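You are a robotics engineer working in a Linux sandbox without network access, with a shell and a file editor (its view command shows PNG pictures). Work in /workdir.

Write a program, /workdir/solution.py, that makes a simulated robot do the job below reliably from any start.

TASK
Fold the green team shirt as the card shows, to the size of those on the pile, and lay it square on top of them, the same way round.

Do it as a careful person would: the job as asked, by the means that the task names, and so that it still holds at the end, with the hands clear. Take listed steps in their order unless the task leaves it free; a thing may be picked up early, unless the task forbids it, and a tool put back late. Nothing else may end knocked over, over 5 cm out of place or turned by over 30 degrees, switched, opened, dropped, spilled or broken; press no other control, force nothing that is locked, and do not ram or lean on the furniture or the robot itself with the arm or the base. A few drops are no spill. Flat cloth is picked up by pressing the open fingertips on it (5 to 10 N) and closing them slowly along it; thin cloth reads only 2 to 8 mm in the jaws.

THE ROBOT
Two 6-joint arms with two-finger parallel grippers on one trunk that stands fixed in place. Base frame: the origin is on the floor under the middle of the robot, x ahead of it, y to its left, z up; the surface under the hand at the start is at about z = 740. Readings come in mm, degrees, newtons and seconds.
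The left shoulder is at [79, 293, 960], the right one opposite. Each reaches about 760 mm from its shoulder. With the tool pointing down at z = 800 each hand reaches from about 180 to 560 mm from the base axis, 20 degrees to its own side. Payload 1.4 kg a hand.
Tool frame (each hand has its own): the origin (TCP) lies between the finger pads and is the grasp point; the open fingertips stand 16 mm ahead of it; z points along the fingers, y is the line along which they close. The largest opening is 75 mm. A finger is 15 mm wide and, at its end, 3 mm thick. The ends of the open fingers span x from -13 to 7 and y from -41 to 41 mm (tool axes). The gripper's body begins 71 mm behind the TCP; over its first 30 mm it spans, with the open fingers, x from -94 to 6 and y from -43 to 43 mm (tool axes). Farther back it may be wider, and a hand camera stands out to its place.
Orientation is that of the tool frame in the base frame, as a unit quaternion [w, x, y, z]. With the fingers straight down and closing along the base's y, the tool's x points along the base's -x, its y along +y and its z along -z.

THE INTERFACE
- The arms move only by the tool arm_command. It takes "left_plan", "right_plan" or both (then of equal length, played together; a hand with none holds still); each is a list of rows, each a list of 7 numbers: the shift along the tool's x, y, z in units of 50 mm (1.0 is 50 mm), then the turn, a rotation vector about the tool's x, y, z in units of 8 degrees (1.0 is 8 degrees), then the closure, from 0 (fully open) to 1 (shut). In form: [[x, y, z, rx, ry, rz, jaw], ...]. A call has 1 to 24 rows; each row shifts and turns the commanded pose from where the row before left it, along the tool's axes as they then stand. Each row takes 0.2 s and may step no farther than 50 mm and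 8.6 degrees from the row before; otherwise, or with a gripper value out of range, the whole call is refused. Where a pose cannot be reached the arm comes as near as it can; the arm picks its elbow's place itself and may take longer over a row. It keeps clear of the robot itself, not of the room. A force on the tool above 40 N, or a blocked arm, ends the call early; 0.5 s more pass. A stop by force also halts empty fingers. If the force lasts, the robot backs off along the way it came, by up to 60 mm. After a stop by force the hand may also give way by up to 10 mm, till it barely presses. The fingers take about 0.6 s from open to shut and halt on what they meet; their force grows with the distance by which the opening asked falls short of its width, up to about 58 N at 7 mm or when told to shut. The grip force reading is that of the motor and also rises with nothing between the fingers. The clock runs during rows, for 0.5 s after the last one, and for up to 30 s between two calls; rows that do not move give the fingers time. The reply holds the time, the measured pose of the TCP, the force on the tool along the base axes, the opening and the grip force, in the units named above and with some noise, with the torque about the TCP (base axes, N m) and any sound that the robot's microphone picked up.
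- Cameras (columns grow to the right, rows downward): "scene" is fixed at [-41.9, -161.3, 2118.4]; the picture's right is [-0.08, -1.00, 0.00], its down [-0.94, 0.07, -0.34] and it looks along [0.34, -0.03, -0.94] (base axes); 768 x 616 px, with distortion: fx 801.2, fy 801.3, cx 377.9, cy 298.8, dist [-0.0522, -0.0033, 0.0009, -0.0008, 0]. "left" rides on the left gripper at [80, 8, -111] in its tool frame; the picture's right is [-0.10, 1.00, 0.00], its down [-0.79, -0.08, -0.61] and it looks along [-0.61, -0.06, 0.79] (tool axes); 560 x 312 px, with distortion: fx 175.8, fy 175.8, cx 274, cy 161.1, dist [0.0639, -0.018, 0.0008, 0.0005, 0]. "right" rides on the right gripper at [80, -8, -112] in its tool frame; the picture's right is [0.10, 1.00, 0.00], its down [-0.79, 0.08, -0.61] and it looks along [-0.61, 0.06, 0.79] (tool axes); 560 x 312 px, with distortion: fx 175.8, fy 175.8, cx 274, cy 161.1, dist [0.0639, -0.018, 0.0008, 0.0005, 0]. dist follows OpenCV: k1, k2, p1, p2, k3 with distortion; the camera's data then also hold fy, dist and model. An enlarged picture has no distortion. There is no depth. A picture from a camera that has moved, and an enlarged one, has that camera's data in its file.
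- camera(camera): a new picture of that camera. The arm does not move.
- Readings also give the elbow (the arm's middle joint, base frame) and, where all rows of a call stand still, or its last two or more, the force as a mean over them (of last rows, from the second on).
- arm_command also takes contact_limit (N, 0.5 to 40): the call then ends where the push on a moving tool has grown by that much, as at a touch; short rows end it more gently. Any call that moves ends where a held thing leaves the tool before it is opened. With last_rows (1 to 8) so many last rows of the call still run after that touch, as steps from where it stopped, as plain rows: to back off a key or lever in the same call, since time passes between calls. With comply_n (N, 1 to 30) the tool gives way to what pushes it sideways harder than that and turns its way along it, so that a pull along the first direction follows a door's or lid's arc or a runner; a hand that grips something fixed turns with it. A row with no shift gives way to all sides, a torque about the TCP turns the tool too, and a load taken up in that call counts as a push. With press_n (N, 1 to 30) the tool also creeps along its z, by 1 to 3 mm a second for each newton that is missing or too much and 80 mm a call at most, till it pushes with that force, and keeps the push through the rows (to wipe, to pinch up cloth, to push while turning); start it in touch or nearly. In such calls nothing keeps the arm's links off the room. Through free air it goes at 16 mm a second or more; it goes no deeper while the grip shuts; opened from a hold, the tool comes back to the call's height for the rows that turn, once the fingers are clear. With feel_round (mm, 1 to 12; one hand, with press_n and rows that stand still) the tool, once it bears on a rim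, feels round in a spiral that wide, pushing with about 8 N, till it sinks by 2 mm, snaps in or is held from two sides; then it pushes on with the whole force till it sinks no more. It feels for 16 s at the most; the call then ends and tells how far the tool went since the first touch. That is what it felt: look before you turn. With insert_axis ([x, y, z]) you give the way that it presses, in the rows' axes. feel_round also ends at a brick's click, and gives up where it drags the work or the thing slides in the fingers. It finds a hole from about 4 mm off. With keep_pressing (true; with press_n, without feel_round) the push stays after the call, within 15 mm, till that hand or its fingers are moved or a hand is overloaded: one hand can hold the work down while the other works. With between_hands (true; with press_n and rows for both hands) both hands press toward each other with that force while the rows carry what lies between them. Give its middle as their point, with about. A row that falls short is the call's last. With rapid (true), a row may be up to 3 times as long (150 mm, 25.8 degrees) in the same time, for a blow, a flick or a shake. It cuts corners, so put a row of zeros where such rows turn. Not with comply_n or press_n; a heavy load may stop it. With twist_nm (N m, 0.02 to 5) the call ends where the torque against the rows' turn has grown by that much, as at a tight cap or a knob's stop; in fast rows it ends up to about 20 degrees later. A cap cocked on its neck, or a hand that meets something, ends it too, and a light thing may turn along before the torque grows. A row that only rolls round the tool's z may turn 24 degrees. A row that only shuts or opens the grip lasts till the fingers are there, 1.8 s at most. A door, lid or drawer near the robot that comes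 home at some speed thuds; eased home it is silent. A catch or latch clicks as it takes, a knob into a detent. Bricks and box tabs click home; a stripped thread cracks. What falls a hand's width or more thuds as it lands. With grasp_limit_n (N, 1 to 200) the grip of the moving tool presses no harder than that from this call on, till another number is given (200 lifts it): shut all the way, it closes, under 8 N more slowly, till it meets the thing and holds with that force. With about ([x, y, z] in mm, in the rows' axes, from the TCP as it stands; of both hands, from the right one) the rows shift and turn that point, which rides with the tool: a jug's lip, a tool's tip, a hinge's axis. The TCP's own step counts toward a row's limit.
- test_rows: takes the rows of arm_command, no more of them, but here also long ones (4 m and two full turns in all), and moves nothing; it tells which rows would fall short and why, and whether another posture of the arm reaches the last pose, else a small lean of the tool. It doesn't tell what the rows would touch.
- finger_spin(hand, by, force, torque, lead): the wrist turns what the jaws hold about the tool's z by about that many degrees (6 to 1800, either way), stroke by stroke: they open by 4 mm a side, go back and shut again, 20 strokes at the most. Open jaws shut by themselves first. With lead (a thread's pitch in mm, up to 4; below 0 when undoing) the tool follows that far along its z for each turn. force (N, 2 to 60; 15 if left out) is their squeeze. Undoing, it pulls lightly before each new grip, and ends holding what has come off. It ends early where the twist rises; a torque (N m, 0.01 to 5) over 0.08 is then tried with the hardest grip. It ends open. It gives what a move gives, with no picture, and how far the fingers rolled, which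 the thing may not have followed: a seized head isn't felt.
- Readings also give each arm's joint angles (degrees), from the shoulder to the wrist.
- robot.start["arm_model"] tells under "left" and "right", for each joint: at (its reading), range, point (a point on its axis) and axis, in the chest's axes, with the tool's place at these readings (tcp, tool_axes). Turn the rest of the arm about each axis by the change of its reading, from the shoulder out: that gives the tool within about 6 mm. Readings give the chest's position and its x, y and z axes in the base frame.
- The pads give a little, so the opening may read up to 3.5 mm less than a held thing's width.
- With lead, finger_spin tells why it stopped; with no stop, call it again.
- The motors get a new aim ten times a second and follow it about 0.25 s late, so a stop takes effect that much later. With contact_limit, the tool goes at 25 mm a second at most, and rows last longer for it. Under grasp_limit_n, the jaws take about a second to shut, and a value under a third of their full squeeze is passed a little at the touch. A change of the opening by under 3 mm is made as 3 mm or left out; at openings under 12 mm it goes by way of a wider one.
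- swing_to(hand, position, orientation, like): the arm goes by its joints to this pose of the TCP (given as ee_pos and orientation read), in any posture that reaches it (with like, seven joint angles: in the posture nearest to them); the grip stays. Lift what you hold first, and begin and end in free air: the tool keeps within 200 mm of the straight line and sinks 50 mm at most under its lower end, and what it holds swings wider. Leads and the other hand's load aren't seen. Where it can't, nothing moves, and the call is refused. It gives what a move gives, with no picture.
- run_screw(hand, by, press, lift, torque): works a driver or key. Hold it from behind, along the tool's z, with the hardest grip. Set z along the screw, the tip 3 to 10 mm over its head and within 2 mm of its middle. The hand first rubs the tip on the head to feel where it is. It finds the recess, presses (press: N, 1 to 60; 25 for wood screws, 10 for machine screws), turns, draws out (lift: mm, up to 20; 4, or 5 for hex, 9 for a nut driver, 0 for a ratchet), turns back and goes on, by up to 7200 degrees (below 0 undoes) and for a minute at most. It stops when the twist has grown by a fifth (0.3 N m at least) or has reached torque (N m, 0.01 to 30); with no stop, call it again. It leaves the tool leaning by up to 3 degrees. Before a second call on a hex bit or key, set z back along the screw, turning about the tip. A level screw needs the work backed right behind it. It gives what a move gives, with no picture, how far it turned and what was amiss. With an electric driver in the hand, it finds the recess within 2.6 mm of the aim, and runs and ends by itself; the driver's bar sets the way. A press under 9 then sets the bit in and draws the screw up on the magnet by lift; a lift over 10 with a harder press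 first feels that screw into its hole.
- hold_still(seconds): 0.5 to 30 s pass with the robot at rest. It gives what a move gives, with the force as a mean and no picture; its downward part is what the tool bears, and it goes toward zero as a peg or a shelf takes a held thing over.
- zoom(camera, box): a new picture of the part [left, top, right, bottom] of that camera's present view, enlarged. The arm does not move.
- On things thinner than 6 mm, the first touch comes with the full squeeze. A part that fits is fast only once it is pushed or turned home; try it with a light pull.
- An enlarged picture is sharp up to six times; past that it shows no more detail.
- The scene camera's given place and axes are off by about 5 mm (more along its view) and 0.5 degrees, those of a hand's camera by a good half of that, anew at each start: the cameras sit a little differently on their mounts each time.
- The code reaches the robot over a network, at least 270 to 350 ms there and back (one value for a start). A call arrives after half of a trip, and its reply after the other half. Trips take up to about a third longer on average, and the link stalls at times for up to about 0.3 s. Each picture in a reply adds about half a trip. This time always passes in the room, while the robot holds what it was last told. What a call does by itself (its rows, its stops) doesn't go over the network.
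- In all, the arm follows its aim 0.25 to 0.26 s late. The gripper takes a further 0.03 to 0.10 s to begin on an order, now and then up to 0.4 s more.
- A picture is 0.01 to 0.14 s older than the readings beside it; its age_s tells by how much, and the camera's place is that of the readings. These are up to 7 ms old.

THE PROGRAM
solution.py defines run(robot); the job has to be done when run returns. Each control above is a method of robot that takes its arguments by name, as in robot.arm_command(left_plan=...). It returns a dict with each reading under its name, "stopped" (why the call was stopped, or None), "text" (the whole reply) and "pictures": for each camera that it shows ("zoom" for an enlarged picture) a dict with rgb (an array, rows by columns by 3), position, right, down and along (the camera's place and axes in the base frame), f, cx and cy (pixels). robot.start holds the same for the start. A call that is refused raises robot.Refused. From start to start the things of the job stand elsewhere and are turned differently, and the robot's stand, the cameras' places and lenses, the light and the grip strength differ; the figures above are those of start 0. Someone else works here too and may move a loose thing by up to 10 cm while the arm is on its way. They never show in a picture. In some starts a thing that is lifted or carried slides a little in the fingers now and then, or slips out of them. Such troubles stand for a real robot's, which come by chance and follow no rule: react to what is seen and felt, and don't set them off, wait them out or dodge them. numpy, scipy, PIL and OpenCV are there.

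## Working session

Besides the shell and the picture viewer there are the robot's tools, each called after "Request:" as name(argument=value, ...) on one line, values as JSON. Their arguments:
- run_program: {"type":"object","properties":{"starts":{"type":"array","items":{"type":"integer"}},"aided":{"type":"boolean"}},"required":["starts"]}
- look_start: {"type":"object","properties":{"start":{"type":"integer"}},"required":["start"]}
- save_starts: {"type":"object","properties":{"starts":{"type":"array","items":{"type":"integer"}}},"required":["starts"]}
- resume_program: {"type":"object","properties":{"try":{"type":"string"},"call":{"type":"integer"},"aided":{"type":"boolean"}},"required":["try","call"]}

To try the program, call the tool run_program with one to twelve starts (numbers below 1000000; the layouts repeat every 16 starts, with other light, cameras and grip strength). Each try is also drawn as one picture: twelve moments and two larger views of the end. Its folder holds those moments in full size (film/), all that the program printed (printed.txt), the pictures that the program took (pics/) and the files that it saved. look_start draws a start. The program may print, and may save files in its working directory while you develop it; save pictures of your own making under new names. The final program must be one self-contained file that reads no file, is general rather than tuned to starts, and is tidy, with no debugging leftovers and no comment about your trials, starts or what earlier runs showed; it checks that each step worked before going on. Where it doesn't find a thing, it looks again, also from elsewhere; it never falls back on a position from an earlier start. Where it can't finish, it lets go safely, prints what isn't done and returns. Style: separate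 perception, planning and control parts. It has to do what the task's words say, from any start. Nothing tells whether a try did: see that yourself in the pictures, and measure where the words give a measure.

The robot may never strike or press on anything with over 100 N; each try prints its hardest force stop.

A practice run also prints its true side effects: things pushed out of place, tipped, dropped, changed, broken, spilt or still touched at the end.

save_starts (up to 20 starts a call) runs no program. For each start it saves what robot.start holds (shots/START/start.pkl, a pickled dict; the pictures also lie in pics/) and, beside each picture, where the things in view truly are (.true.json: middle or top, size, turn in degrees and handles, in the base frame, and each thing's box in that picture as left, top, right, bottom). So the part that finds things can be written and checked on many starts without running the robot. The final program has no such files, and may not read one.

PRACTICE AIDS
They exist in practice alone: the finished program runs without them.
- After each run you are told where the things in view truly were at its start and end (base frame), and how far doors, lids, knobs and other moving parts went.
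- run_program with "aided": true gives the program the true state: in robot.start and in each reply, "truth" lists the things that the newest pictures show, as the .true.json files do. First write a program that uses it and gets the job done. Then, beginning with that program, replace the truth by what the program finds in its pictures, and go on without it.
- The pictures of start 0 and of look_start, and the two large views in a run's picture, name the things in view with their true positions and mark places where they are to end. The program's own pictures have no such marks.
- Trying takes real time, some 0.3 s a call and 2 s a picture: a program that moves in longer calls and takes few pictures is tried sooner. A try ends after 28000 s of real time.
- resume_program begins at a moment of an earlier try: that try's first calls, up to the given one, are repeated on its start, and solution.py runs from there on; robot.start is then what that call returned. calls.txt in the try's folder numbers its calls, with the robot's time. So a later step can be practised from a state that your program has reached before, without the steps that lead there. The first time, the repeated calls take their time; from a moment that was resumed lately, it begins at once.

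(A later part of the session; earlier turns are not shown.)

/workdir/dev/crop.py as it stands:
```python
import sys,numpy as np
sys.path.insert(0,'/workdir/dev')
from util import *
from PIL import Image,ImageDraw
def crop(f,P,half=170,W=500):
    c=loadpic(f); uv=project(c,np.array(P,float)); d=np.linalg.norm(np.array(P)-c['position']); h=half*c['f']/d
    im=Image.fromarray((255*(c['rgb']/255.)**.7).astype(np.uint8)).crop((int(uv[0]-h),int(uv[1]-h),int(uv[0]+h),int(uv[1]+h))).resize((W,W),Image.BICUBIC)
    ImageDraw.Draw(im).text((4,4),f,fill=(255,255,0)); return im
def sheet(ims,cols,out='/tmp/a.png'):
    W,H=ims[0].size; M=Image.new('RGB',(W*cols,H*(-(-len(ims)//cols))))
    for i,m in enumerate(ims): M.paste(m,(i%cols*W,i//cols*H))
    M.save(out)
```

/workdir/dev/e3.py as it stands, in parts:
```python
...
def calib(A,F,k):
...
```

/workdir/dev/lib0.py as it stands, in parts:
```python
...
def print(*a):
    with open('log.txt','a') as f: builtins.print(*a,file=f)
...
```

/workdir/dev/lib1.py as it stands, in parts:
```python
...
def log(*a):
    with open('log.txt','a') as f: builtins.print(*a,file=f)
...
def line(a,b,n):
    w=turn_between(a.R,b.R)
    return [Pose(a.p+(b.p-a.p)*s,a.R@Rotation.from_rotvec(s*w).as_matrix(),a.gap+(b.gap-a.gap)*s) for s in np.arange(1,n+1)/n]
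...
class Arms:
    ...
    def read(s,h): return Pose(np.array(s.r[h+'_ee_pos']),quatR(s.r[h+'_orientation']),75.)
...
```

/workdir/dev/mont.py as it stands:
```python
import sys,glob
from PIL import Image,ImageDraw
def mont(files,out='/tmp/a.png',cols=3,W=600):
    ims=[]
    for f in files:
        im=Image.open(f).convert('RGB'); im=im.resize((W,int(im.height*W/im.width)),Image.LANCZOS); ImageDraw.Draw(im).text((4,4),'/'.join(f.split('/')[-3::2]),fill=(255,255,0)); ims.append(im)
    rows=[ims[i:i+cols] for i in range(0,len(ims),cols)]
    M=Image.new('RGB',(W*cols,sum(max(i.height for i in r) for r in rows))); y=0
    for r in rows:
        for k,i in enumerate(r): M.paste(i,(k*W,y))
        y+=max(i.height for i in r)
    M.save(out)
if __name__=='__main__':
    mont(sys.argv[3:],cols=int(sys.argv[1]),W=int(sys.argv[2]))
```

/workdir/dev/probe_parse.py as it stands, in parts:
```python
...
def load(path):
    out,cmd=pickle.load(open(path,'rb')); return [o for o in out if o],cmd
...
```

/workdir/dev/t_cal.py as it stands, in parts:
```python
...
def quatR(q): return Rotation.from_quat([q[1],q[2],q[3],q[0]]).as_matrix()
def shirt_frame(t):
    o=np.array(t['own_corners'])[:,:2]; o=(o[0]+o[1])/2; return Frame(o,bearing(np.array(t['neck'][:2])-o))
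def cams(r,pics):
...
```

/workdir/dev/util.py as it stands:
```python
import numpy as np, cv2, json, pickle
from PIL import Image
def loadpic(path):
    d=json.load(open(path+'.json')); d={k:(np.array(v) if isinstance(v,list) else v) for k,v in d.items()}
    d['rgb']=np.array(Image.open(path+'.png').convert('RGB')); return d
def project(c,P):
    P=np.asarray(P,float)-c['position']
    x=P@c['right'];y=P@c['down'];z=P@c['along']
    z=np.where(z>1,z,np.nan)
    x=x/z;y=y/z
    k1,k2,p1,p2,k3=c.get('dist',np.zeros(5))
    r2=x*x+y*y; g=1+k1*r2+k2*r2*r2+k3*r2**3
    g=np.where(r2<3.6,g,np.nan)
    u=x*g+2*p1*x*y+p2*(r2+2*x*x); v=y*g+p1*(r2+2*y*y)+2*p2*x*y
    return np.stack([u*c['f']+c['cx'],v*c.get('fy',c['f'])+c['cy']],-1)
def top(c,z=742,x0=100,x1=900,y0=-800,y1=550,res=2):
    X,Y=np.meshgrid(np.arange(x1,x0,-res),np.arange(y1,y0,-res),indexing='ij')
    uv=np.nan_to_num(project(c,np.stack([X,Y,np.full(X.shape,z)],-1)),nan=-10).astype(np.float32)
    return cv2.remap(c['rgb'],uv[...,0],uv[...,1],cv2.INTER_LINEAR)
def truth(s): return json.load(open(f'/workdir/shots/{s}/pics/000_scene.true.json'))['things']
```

View /tmp/a.png

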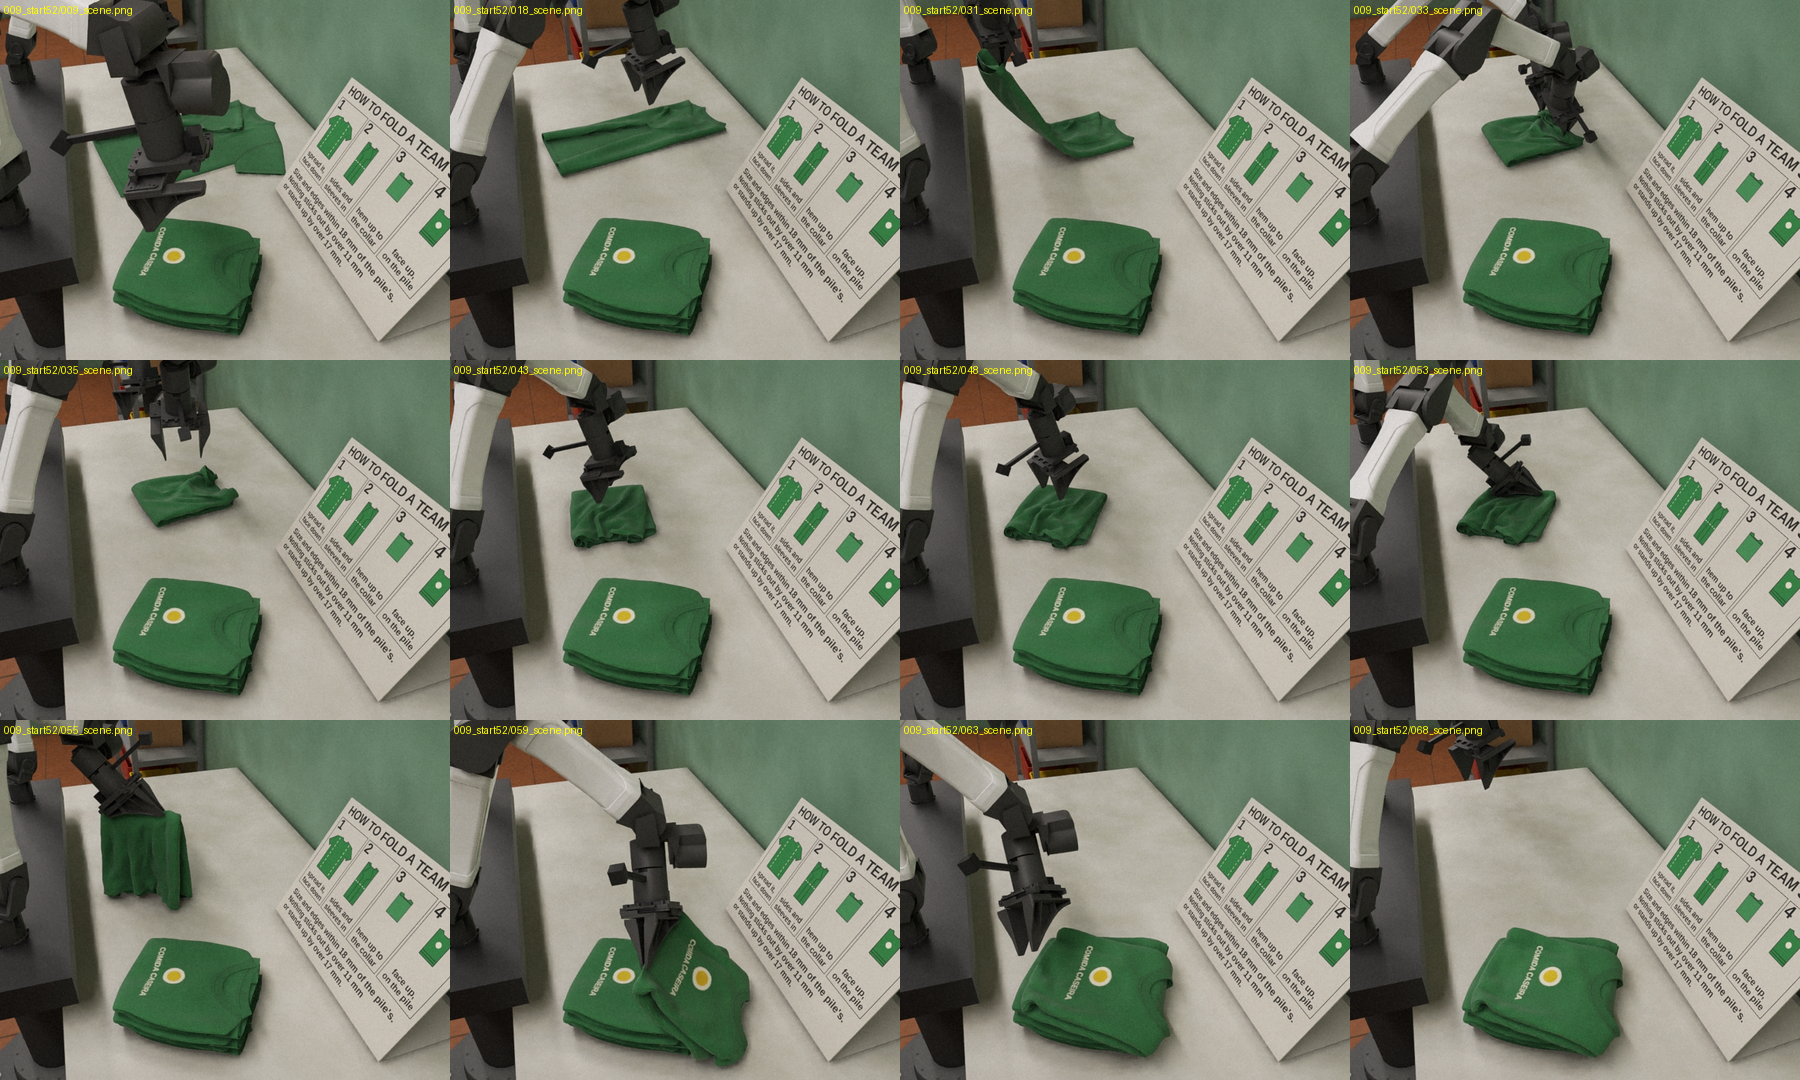

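```bash
cd /workdir; grep -n -A14 "def slide" dev/e5.py | cut -c1-260; grep -n "slide(" dev/e5.py dev/e4.py | cut -c1-260; python - <<'E'
import pickle,numpy as np
exec(open('dev/t_cal.py').read().split("if __name__")[0])
data,sc,t=pickle.load(open('runs/005_start6/calib.pkl','rb'))
for i,(h,r,p) in enumerate(data):
    R=quatR(r[h+'_orientation'])*[-1,1,-1]; e=Rotation.from_matrix(R).as_euler('ZXY',degrees=True)
    print(i,h,np.round(r[h+'_ee_pos']),np.round([e[0],-e[2],e[1]]))
E
cat runs/007_start{11,14,9,3}/printed.txt | cut -c1-250
```

```text
25:def slide(A,F,dx,dy,dyaw,press,pts):
26-    G=lambda s: (F.o+s*np.array([dx,dy]),np.radians(F.yaw+dyaw*s))
27-    def P(h,s,z):
28-        o,t=G(s); u,v=pts[h]; p=o+u*np.array([np.cos(t),np.sin(t)])+v*np.array([-np.sin(t),np.cos(t)])
29-        return at([*p,TABLE+z],toolR(np.degrees(t)+(10 if h=='right' else -10),5),0.)
30-    print([(h,round(slack(h,*P(h,s,0)[:2]))) for h in pts for s in (0,1)])
31-    A.play({h:travel(h,A.cmd[h],P(h,0,70),10)+line(P(h,0,70),P(h,0,20),3) for h in pts})
32-    n=int(max(6,np.hypot(dx,dy)/18))
33-    A.play({h:line(P(h,0,20),P(h,0,-press),3)+[P(h,0,-press)]+[P(h,i/n,-press) for i in range(1,n+1)]+[P(h,1,-press)]+line(P(h,1,-press),P(h,1,100),4) for h in pts})
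34-    A.pic('scene'); H=Frame(A.truth[0]); builtins.print('moved',np.round(H.o-F.o),round(H.yaw-F.yaw,1),'want',dx,dy,dyaw,local(H,A.truth[0]))
35-def run(robot):
36-    k=variant(); A=Arms(robot); F=Frame(robot.start['truth'][0]); pile=max([t for t in robot.start['truth'] if 'folded' in t['name']],key=lambda t:t['centre'][2])
37-    n=k//16
38-    if k%16==3: clamp(A,F,*[(-46,30,45),(-46,45,65),(-38,45,65),(0,45,65)][n])
39-    if k%16==11:
dev/e5.py:25:def slide(A,F,dx,dy,dyaw,press,pts):
dev/e5.py:41:        else: slide(A,F,10,90,0,10,{'left':(170,130),'right':(170,-110)})
dev/e5.py:42:    if k%16==9: slide(A,F,-50,-150,11,[10,16][n],{'left':(200,110),'right':(100,-130)})
dev/e5.py:43:    if k%16==14: slide(A,F,-40,-100,-9,10,[{'left':(200,110),'right':(140,-130)},{'right':(140,-130)}][n])
0 left [437.  69. 902.] [-65.  34.   5.]
1 left [277. 216. 971.] [ 26. -17. -10.]
2 left [403. 122. 978.] [ 9. 16.  3.]
3 left [326. 104. 994.] [-95.  22.   1.]
4 left [368. 190. 971.] [ 21.  27. -16.]
5 left [318. 242. 994.] [-21.  33. -10.]
6 left [289. 187. 970.] [-62.  33.  -3.]
7 left [309.  63. 864.] [16. -4.  7.]
8 left [300. 138. 872.] [32. 10. 15.]
9 left [500.  87. 887.] [-88.  30.  11.]
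10 left [540.  78. 902.] [-17.  28.  14.]
11 left [338.  56. 869.] [  4.  27. -12.]
12 left [318.  98. 896.] [-82. -13.   4.]
13 left [504. 123. 980.] [-20.  18. -16.]
14 left [362.  89. 967.] [-4. 15. 18.]
15 left [394.  62. 929.] [-57.  18.  17.]
16 left [544. 120. 889.] [ 10.  28. -15.]
17 left [567. 202. 880.] [-19.  21.  -1.]
18 left [439. 145. 984.] [-80.  18.  14.]
19 left [389.  26. 866.] [-7. 28.  1.]
20 left [281. 230. 966.] [-32.  24. -12.]
21 left [263.  94. 950.] [-62.   5.  13.]
22 right [278. -56. 896.] [55. 22.  7.]
23 right [281.  83. 932.] [-5. 16.  1.]
24 right [511. -98. 853.] [-21.  17.  13.]
25 right [ 328. -117.  965.] [ 72.  -6. -10.]
26 right [322. -23. 928.] [24.  7.  2.]
27 right [ 302. -147.  918.] [-21.  -4.   9.]
28 right [ 324. -148.  928.] [91. 13.  8.]
29 right [ 374. -109.  968.] [22. 15. 12.]
30 right [278.  60. 870.] [31. 30. 15.]
31 right [376. -38. 858.] [ 93.  13. -18.]
32 right [ 386. -108.  936.] [-7. 20.  6.]
33 right [392. -86. 875.] [ 0. 24. 10.]
34 right [310. -11. 972.] [74. 32. 15.]
35 right [390. -55. 882.] [20. 27. -2.]
36 right [358.  16. 930.] [-29.  -7.   3.]
37 right [551. -53. 893.] [93. 27. -8.]
38 right [470.  75. 926.] [11. 26. 16.]
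39 right [478. -57. 926.] [-19.  20.  -0.]
40 right [ 371. -100.  898.] [ 86.  -2. -12.]
41 right [ 421. -144.  872.] [-21.  -3.  14.]
42 right [409.   1. 906.] [-11.  10.  -3.]
43 right [280. -77. 866.] [ 75.   7. -19.]
short/stop at call 2
short/stop at call 3
[([393.0, -559.0, 792.0], -62.0), ([399.0, -564.0, 771.0], -61.0), ([401.0, -556.0, 750.0], -64.0)] [-0.1, 0.4, -0.2]
short/stop at call 5
[([391.0, -554.0, 792.0], -64.0), ([397.0, -560.0, 771.0], -62.0), ([400.0, -552.0, 750.0], -65.0)] [7.5, -6.9, 0.3]
moved [ -4. -80.] 4.0 want -40 -100 -9 [[-26,-179,2],[26,179,2],[312,250,2],[361,-274,1],[456,0,2]] top 29
moved [ -38. -133.] 10.3 want -50 -150 11 [[-5,-182,2],[5,182,2],[373,272,2],[382,-274,2],[478,0,2]] top 9
short/stop at call 1
op 0.7 [-0.2, -2.2, 7.9]
```

```bash
cd /workdir; sed -n 36,60p dev/e5.py | cut -c1-260; for k in 11 27 43 59 14 30 9 25; do echo == $k; cat runs/007_start$k/printed.txt | cut -c1-250; done; grep -h -i -n "slide\|drag" dev/e3.py dev/e4.py | cut -c1-220 | head
```

```text
    k=variant(); A=Arms(robot); F=Frame(robot.start['truth'][0]); pile=max([t for t in robot.start['truth'] if 'folded' in t['name']],key=lambda t:t['centre'][2])
    n=k//16
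    if k%16==3: clamp(A,F,*[(-46,30,45),(-46,45,65),(-38,45,65),(0,45,65)][n])
    if k%16==11:
        if n<3: goto(A,PARK); push(A,F,pile,n)
        else: slide(A,F,10,90,0,10,{'left':(170,130),'right':(170,-110)})
    if k%16==9: slide(A,F,-50,-150,11,[10,16][n],{'left':(200,110),'right':(100,-130)})
    if k%16==14: slide(A,F,-40,-100,-9,10,[{'left':(200,110),'right':(140,-130)},{'right':(140,-130)}][n])
== 11
short/stop at call 2
short/stop at call 3
[([393.0, -559.0, 792.0], -62.0), ([399.0, -564.0, 771.0], -61.0), ([401.0, -556.0, 750.0], -64.0)] [-0.1, 0.4, -0.2]
short/stop at call 5
[([391.0, -554.0, 792.0], -64.0), ([397.0, -560.0, 771.0], -62.0), ([400.0, -552.0, 750.0], -65.0)] [7.5, -6.9, 0.3]
== 27
[([393.0, -559.0, 791.0], -62.0), ([399.0, -564.0, 771.0], -61.0), ([401.0, -556.0, 750.0], -64.0)] [0.8, 0.2, 6.4]
[([367.0, -509.0, 790.0], -64.0), ([374.0, -515.0, 771.0], -63.0), ([376.0, -508.0, 750.0], -65.0)] [3.3, -3.3, 5.2]
[([366.0, -498.0, 790.0], -67.0), ([372.0, -505.0, 771.0], -65.0), ([375.0, -498.0, 750.0], -68.0)] [-3.2, -0.8, 5.2]
== 43
[([393.0, -559.0, 789.0], -62.0), ([399.0, -564.0, 771.0], -61.0), ([401.0, -556.0, 750.0], -64.0)] [1.7, 0.3, 9.2]
[([378.0, -521.0, 789.0], -62.0), ([384.0, -528.0, 771.0], -61.0), ([387.0, -520.0, 750.0], -64.0)] [2.9, -4.7, 8.9]
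[([373.0, -508.0, 789.0], -67.0), ([380.0, -516.0, 771.0], -66.0), ([383.0, -508.0, 750.0], -68.0)] [-2.2, -4.4, 10.0]
== 59
moved [18. 84.] -3.6 want 10 90 0 [[9,-182,2],[-9,182,2],[379,277,1],[363,-271,2],[469,0,2]] top 19
== 14
moved [ -4. -80.] 4.0 want -40 -100 -9 [[-26,-179,2],[26,179,2],[312,250,2],[361,-274,1],[456,0,2]] top 29
== 30
moved [ -40. -100.] -2.4 want -40 -100 -9 [[-2,-181,2],[2,181,1],[380,274,2],[381,-271,12],[478,0,2]] top 15
== 9
moved [ -38. -133.] 10.3 want -50 -150 11 [[-5,-182,2],[5,182,2],[373,272,2],[382,-274,2],[478,0,2]] top 9
== 25
moved [ -22. -122.] 9.7 want -50 -150 11 [[-12,-182,2],[12,182,2],[358,268,2],[376,-275,2],[470,0,2]] top 24
```

```bash
cd /workdir; python dev/mont.py 4 480 $(for k in 0 1 2 3 4 5 6 7 8 9 10 11 12 13 14 15; do echo shots/$k/pics/000_scene.png; done)
```

```text
(no output)
```

View /tmp/a.png

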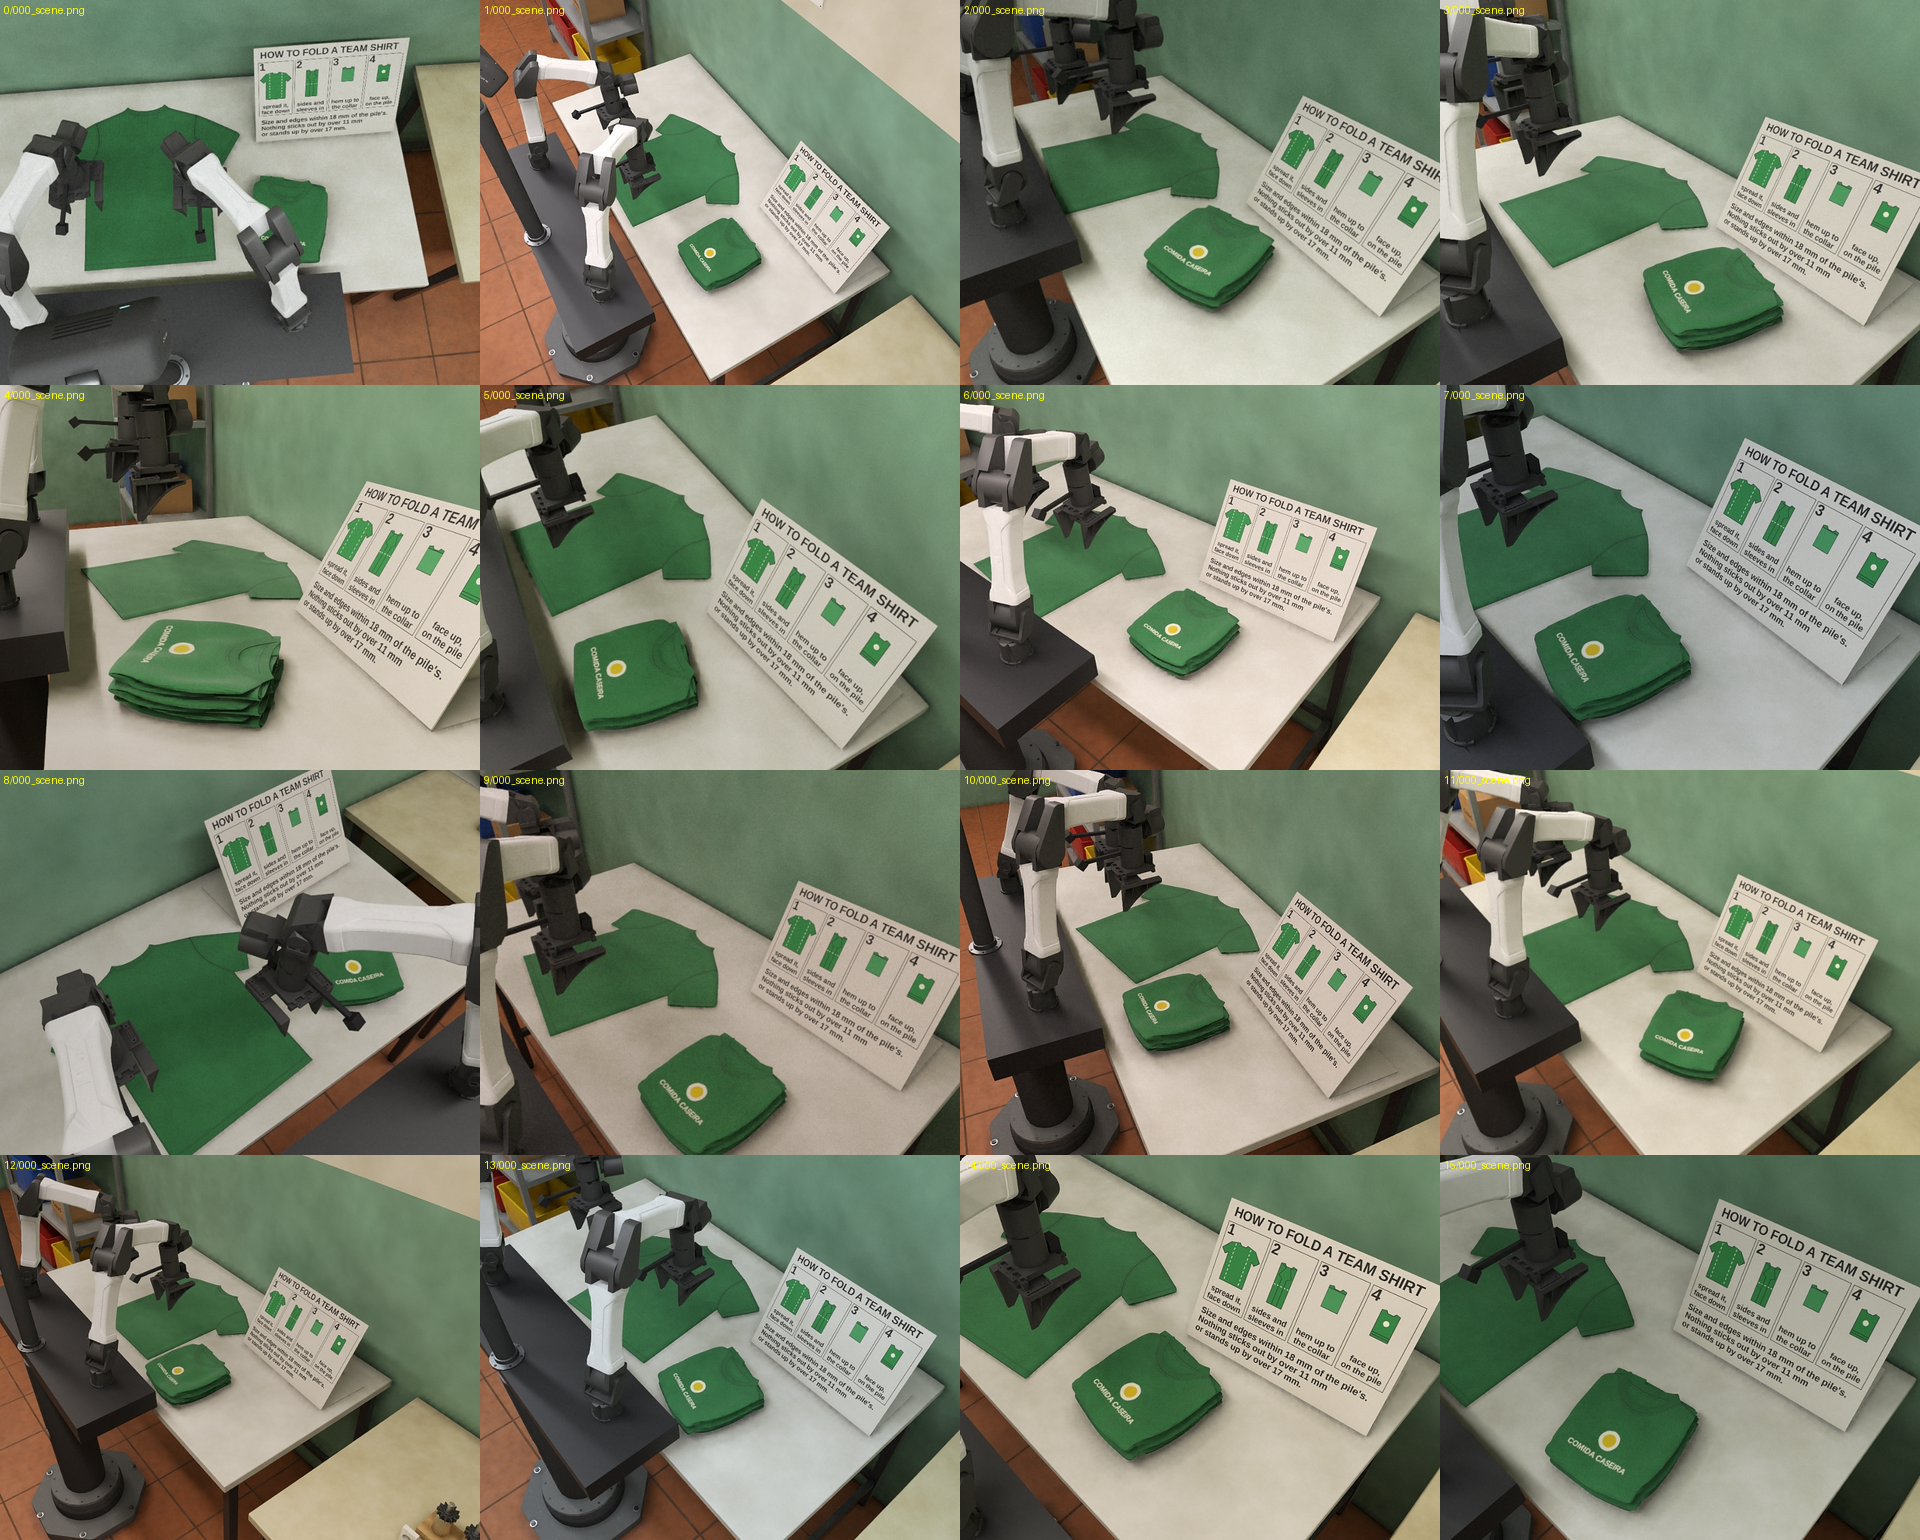

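```bash
cd /workdir; cat > dev/t_logo0.py <<'E'
import sys; sys.path.insert(0,'/workdir/dev')
from util import *
from crop import sheet
from PIL import Image,ImageDraw
ims=[]
def rect(c,o,yaw,z):
    a=np.radians(yaw); U,V=np.meshgrid(np.arange(160,-160,-.75),np.arange(160,-160,-.75),indexing='ij')
    P=np.stack([o[0]+U*np.cos(a)-V*np.sin(a),o[1]+U*np.sin(a)+V*np.cos(a),0*U+z],-1)
    uv=np.nan_to_num(project(c,P),nan=-10).astype(np.float32); im=Image.fromarray(cv2.remap(c['rgb'],uv[...,0],uv[...,1],cv2.INTER_LINEAR))
    d=ImageDraw.Draw(im); f=lambda u,v:((160-v)/.75,(160-u)/.75)
    d.rectangle([f(122,107.5),f(-122,-107.5)],outline=(255,0,0)); d.line([f(0,10),f(0,-10)],fill=(255,0,0)); d.line([f(10,0),f(-10,0)],fill=(255,0,0)); return im
for k in (1,2,3,5,7,9,11,13,14,15,6,10):
    t=[x for x in truth(k) if 'folded' in x['name']]; t=max(t,key=lambda x:x['centre'][2])
    ims.append(rect(loadpic(f'shots/{k}/pics/000_scene'),t['centre'],t['yaw']+90,t['foot_top_z'][1]))
sheet(ims,4)
E
python dev/t_logo0.py
```

```text
(no output)
```

View /tmp/a.png

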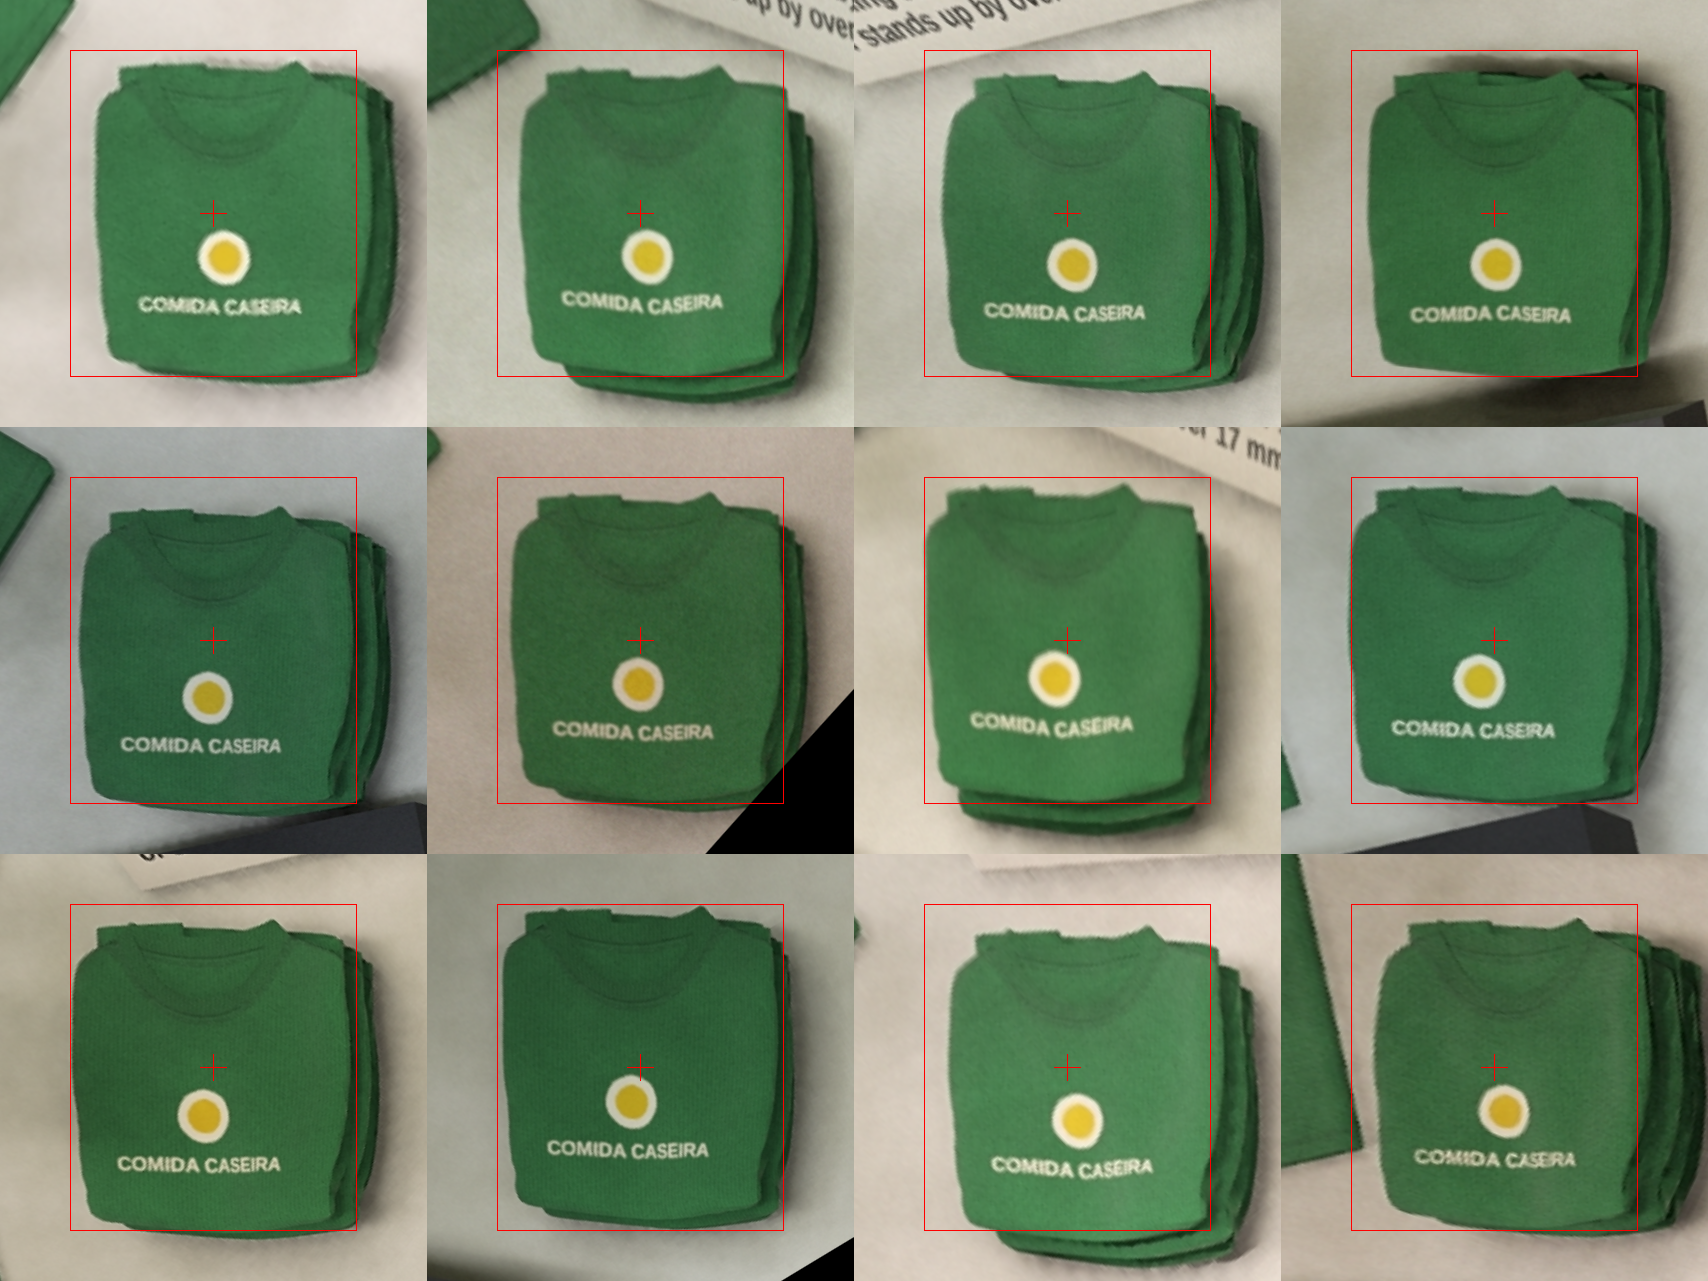

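```bash
cd /workdir; cat > dev/t_logo1.py <<'E'
exec(open('/workdir/dev/t_logo0.py').read().split('for k in')[0])
import glob,ast
for k in (52,20):
    t=[x for x in truth(k%16) if 'folded' in x['name']]; t=max(t,key=lambda x:x['centre'][2])
    fs=sorted(glob.glob(f'runs/009_start{k}/pics/*png'))
    L=[l for l in open(f'runs/009_start{k}/log.txt') if ' pic ' in l][-1]; T=ast.literal_eval(L[L.index('{'):]); print(T)
    for f,z in [(fs[2],802),(fs[-1],835),(fs[-2],835)]:
        im=rect(loadpic(f[:-4]),t['centre'],t['yaw']+90,z); d=ImageDraw.Draw(im); a=np.radians(t['yaw']+90)
        for p in T['corners']+[T['neck']]+T['own_corners']:
            q=np.array(p[:2])-t['centre'][:2]; u=q@[np.cos(a),np.sin(a)]; v=q@[-np.sin(a),np.cos(a)]; x,y=(160-v)/.75,(160-u)/.75; d.ellipse([x-3,y-3,x+3,y+3],outline=(255,0,255))
        ims.append(im)
sheet(ims,3)
E
python dev/t_logo1.py
```

```text
{'name': 'green team shirt', 'centre': [369.0, -462.0, 811.0], 'corners': [[232.0, -490.0, 814.0], [411.0, -605.0, 785.0], [516.0, -410.0, 807.0], [327.0, -329.0, 828.0]], 'top_z': 846.0, 'own_corners': [[501.0, -434.0, 796.0], [412.0, -593.0, 779.0], [423.0, -458.0, 812.0], [361.0, -544.0, 812.0]], 'lies_open': 0.28, 'neck': [463.0, -520.0, 777.0]}
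{'name': 'green team shirt', 'centre': [385.0, -459.0, 814.0], 'corners': [[248.0, -503.0, 818.0], [435.0, -596.0, 784.0], [530.0, -433.0, 798.0], [344.0, -330.0, 810.0]], 'top_z': 842.0, 'own_corners': [[505.0, -447.0, 797.0], [429.0, -517.0, 803.0], [430.0, -460.0, 820.0], [393.0, -539.0, 818.0]], 'lies_open': 0.27, 'neck': [477.0, -505.0, 774.0]}
```

View /tmp/a.png

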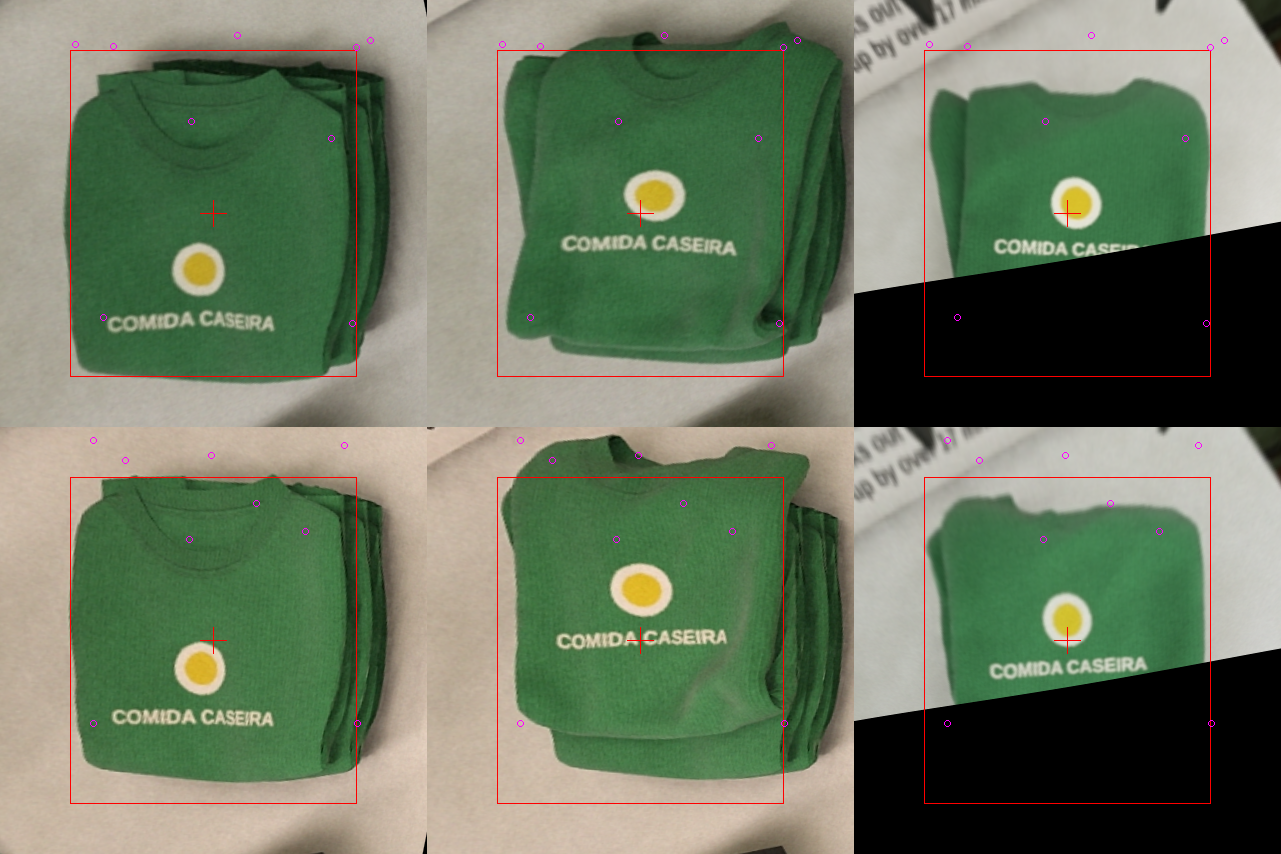

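```bash
cd /workdir; grep -H "STOP" runs/*/log.txt runs/*/printed.txt | cut -c1-230 | grep -v "short by" | head -30; echo; head -c 1200 runs/009_start52/calls.txt; echo; for k in 13 29 45 61 2 18 34 50 4 20 36; do echo $k $(tail -1 runs/009_start$k/printed.txt | cut -c1-150); done
```

```text
runs/005_start159/log.txt:   STOP stopped in row 1 (right hand): the force on the tool passed its limit at 40 N (the readings are from after the stop); the commanded pose is now the measured one []
runs/006_start29/log.txt:   STOP stopped in row 6 (right hand): the arm was blocked (arm near the robot's body); the commanded pose is now the measured one []
runs/008_start13/log.txt:   STOP stopped in row 2 (right hand): the force on the tool passed its limit at 40 N (the readings are from after the stop); the commanded pose is now the measured one []
runs/008_start20/log.txt:   STOP stopped in row 6 (left hand): the force on the tool passed its limit at 40 N (the readings are from after the stop); the commanded pose is now the measured one []
runs/008_start20/log.txt:   STOP stopped in row 2 (left hand): the arm was blocked (forearm on the other arm); the commanded pose is now the measured one ['left hand out of reach, approached as far as the arm can: row 1 (row 1: th
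runs/008_start29/log.txt:   STOP stopped in row 5 (right hand): the force on the tool passed its limit at 40 N (the readings are from after the stop); the commanded pose is now the measured one []
runs/008_start4/log.txt:   STOP stopped in row 15 (right hand): the arm was blocked (forearm on the other arm); the commanded pose is now the measured one ['right hand out of reach, approached as far as the arm can: row 14 (row 14
runs/008_start61/log.txt:   STOP stopped in row 11 (right hand): the force on the tool passed its limit at 40 N (the readings are from after the stop); the commanded pose is now the measured one []
runs/008_start61/log.txt:   STOP stopped in row 2 (right hand): the arm was blocked; the commanded pose is now the measured one ['right hand out of reach, approached as far as the arm can: row 1 (row 1: the arm is stretched; short
runs/008_start61/log.txt:   STOP stopped in row 1 (right hand): the arm was blocked (forearm on something outside); the commanded pose is now the measured one ['right hand out of reach, approached as far as the arm can: row 1 (row
runs/008_start61/log.txt:   STOP stopped in row 1 (right hand): the force on the tool passed its limit at 40 N (the readings are from after the stop); the commanded pose is now the measured one ['right hand out of reach, approache
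runs/008_start61/log.txt:   STOP stopped in row 1 (right hand): the arm was blocked (forearm on something outside); the commanded pose is now the measured one ['right hand out of reach, approached as far as the arm can: row 1 (row
runs/008_start61/log.txt:   STOP stopped in row 1 (right hand): the force on the tool passed its limit at 40 N (the readings are from after the stop); the commanded pose is now the measured one []
runs/008_start61/log.txt:   STOP stopped in row 1 (right hand): the force on the tool passed its limit at 40 N (the readings are from after the stop); the commanded pose is now the measured one []
runs/009_start13/log.txt:   STOP stopped in row 6 (right hand): the held thing left the tool; the commanded pose is now the measured one []
runs/004_start115/printed.txt:   STOP stopped in row 13 (left hand): the held thing left the tool; the commanded pose is now the measured one []
runs/004_start147/printed.txt:   STOP stopped in row 2 (left hand): the force on the tool passed its limit at 40 N (the readings are from after the stop); the commanded pose is now the measured one []
runs/004_start67/printed.txt:   STOP stopped in row 2 (left hand): the force on the tool passed its limit at 40 N (the readings are from after the stop); the commanded pose is now the measured one []
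runs/004_start67/printed.txt:   STOP stopped in row 18 (left hand): the arm was blocked; the commanded pose is now the measured one []

1 2.5 s arm_command
2 6.1 s arm_command
3 9.3 s arm_command
4 13.6 s arm_command
5 17.5 s arm_command
6 17.9 s camera
7 18.4 s camera
8 21.1 s arm_command
9 25.9 s arm_command
10 29.3 s arm_command
11 33.8 s arm_command
12 37.6 s arm_command
13 37.9 s camera
14 38.4 s camera
15 42.3 s arm_command
16 42.6 s test_rows
17 43.0 s test_rows
18 43.3 s test_rows
19 43.8 s test_rows
20 44.2 s test_rows
21 46.2 s arm_command
22 46.6 s camera
23 50.0 s arm_command
24 53.1 s arm_command
25 53.4 s camera
26 57.9 s arm_command
27 58.3 s camera
28 62.4 s arm_command
29 62.8 s camera
30 63.4 s camera
31 63.9 s camera
32 67.1 s arm_command
33 70.7 s arm_command
34 74.2 s arm_command
35 74.6 s camera
36 75.1 s camera
37 79.0 s arm_command
38 82.4 s arm_command
39 82.8 s camera
40 83.3 s camera
41 88.5 s arm_command
42 88.8 s camera
43 92.3 s arm_command
44 92.6 s camera
45 96.2 s arm_command
46 96.6 s camera
47 101.4 s arm_command
48 101.8 s camera
49 104.8 s arm_command
50 105.2 s camera
51 107.8 s arm_command
52 108.2 s camera
53 111.0 s arm_command
54 111.4 s camera
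55 115.1 s arm_command
56 115.4 s camera
57 118.6 s arm_command
58 119.0 s camera

13 aborted
29 op [27.0] end [[-93,-66,144],[-10,-134,35],[166,-80,9],[163,86,4],[86,-158,2]] top 147
45 op [0.0] end [[-75,-56,77],[48,-154,74],[171,-77,53],[117,29,62],[121,-69,19]] top 124
61 op [5.9] end [[-79,69,90],[-48,-95,80],[168,-70,58],[119,116,53],[129,24,30]] top 105
2 aborted
18 aborted
34 op [5.8] end [[-75,75,87],[-84,-72,83],[105,-119,54],[117,87,71],[83,-107,51]] top 121
50 aborted
4 aborted
20 op [4.4] end [[-63,-108,78],[146,-99,44],[150,90,58],[-62,90,70],[139,1,34]] top 102
36 op [2.1] end [[-93,-98,84],[136,-141,57],[177,75,9],[-37,15,78],[133,-74,55]] top 114
```

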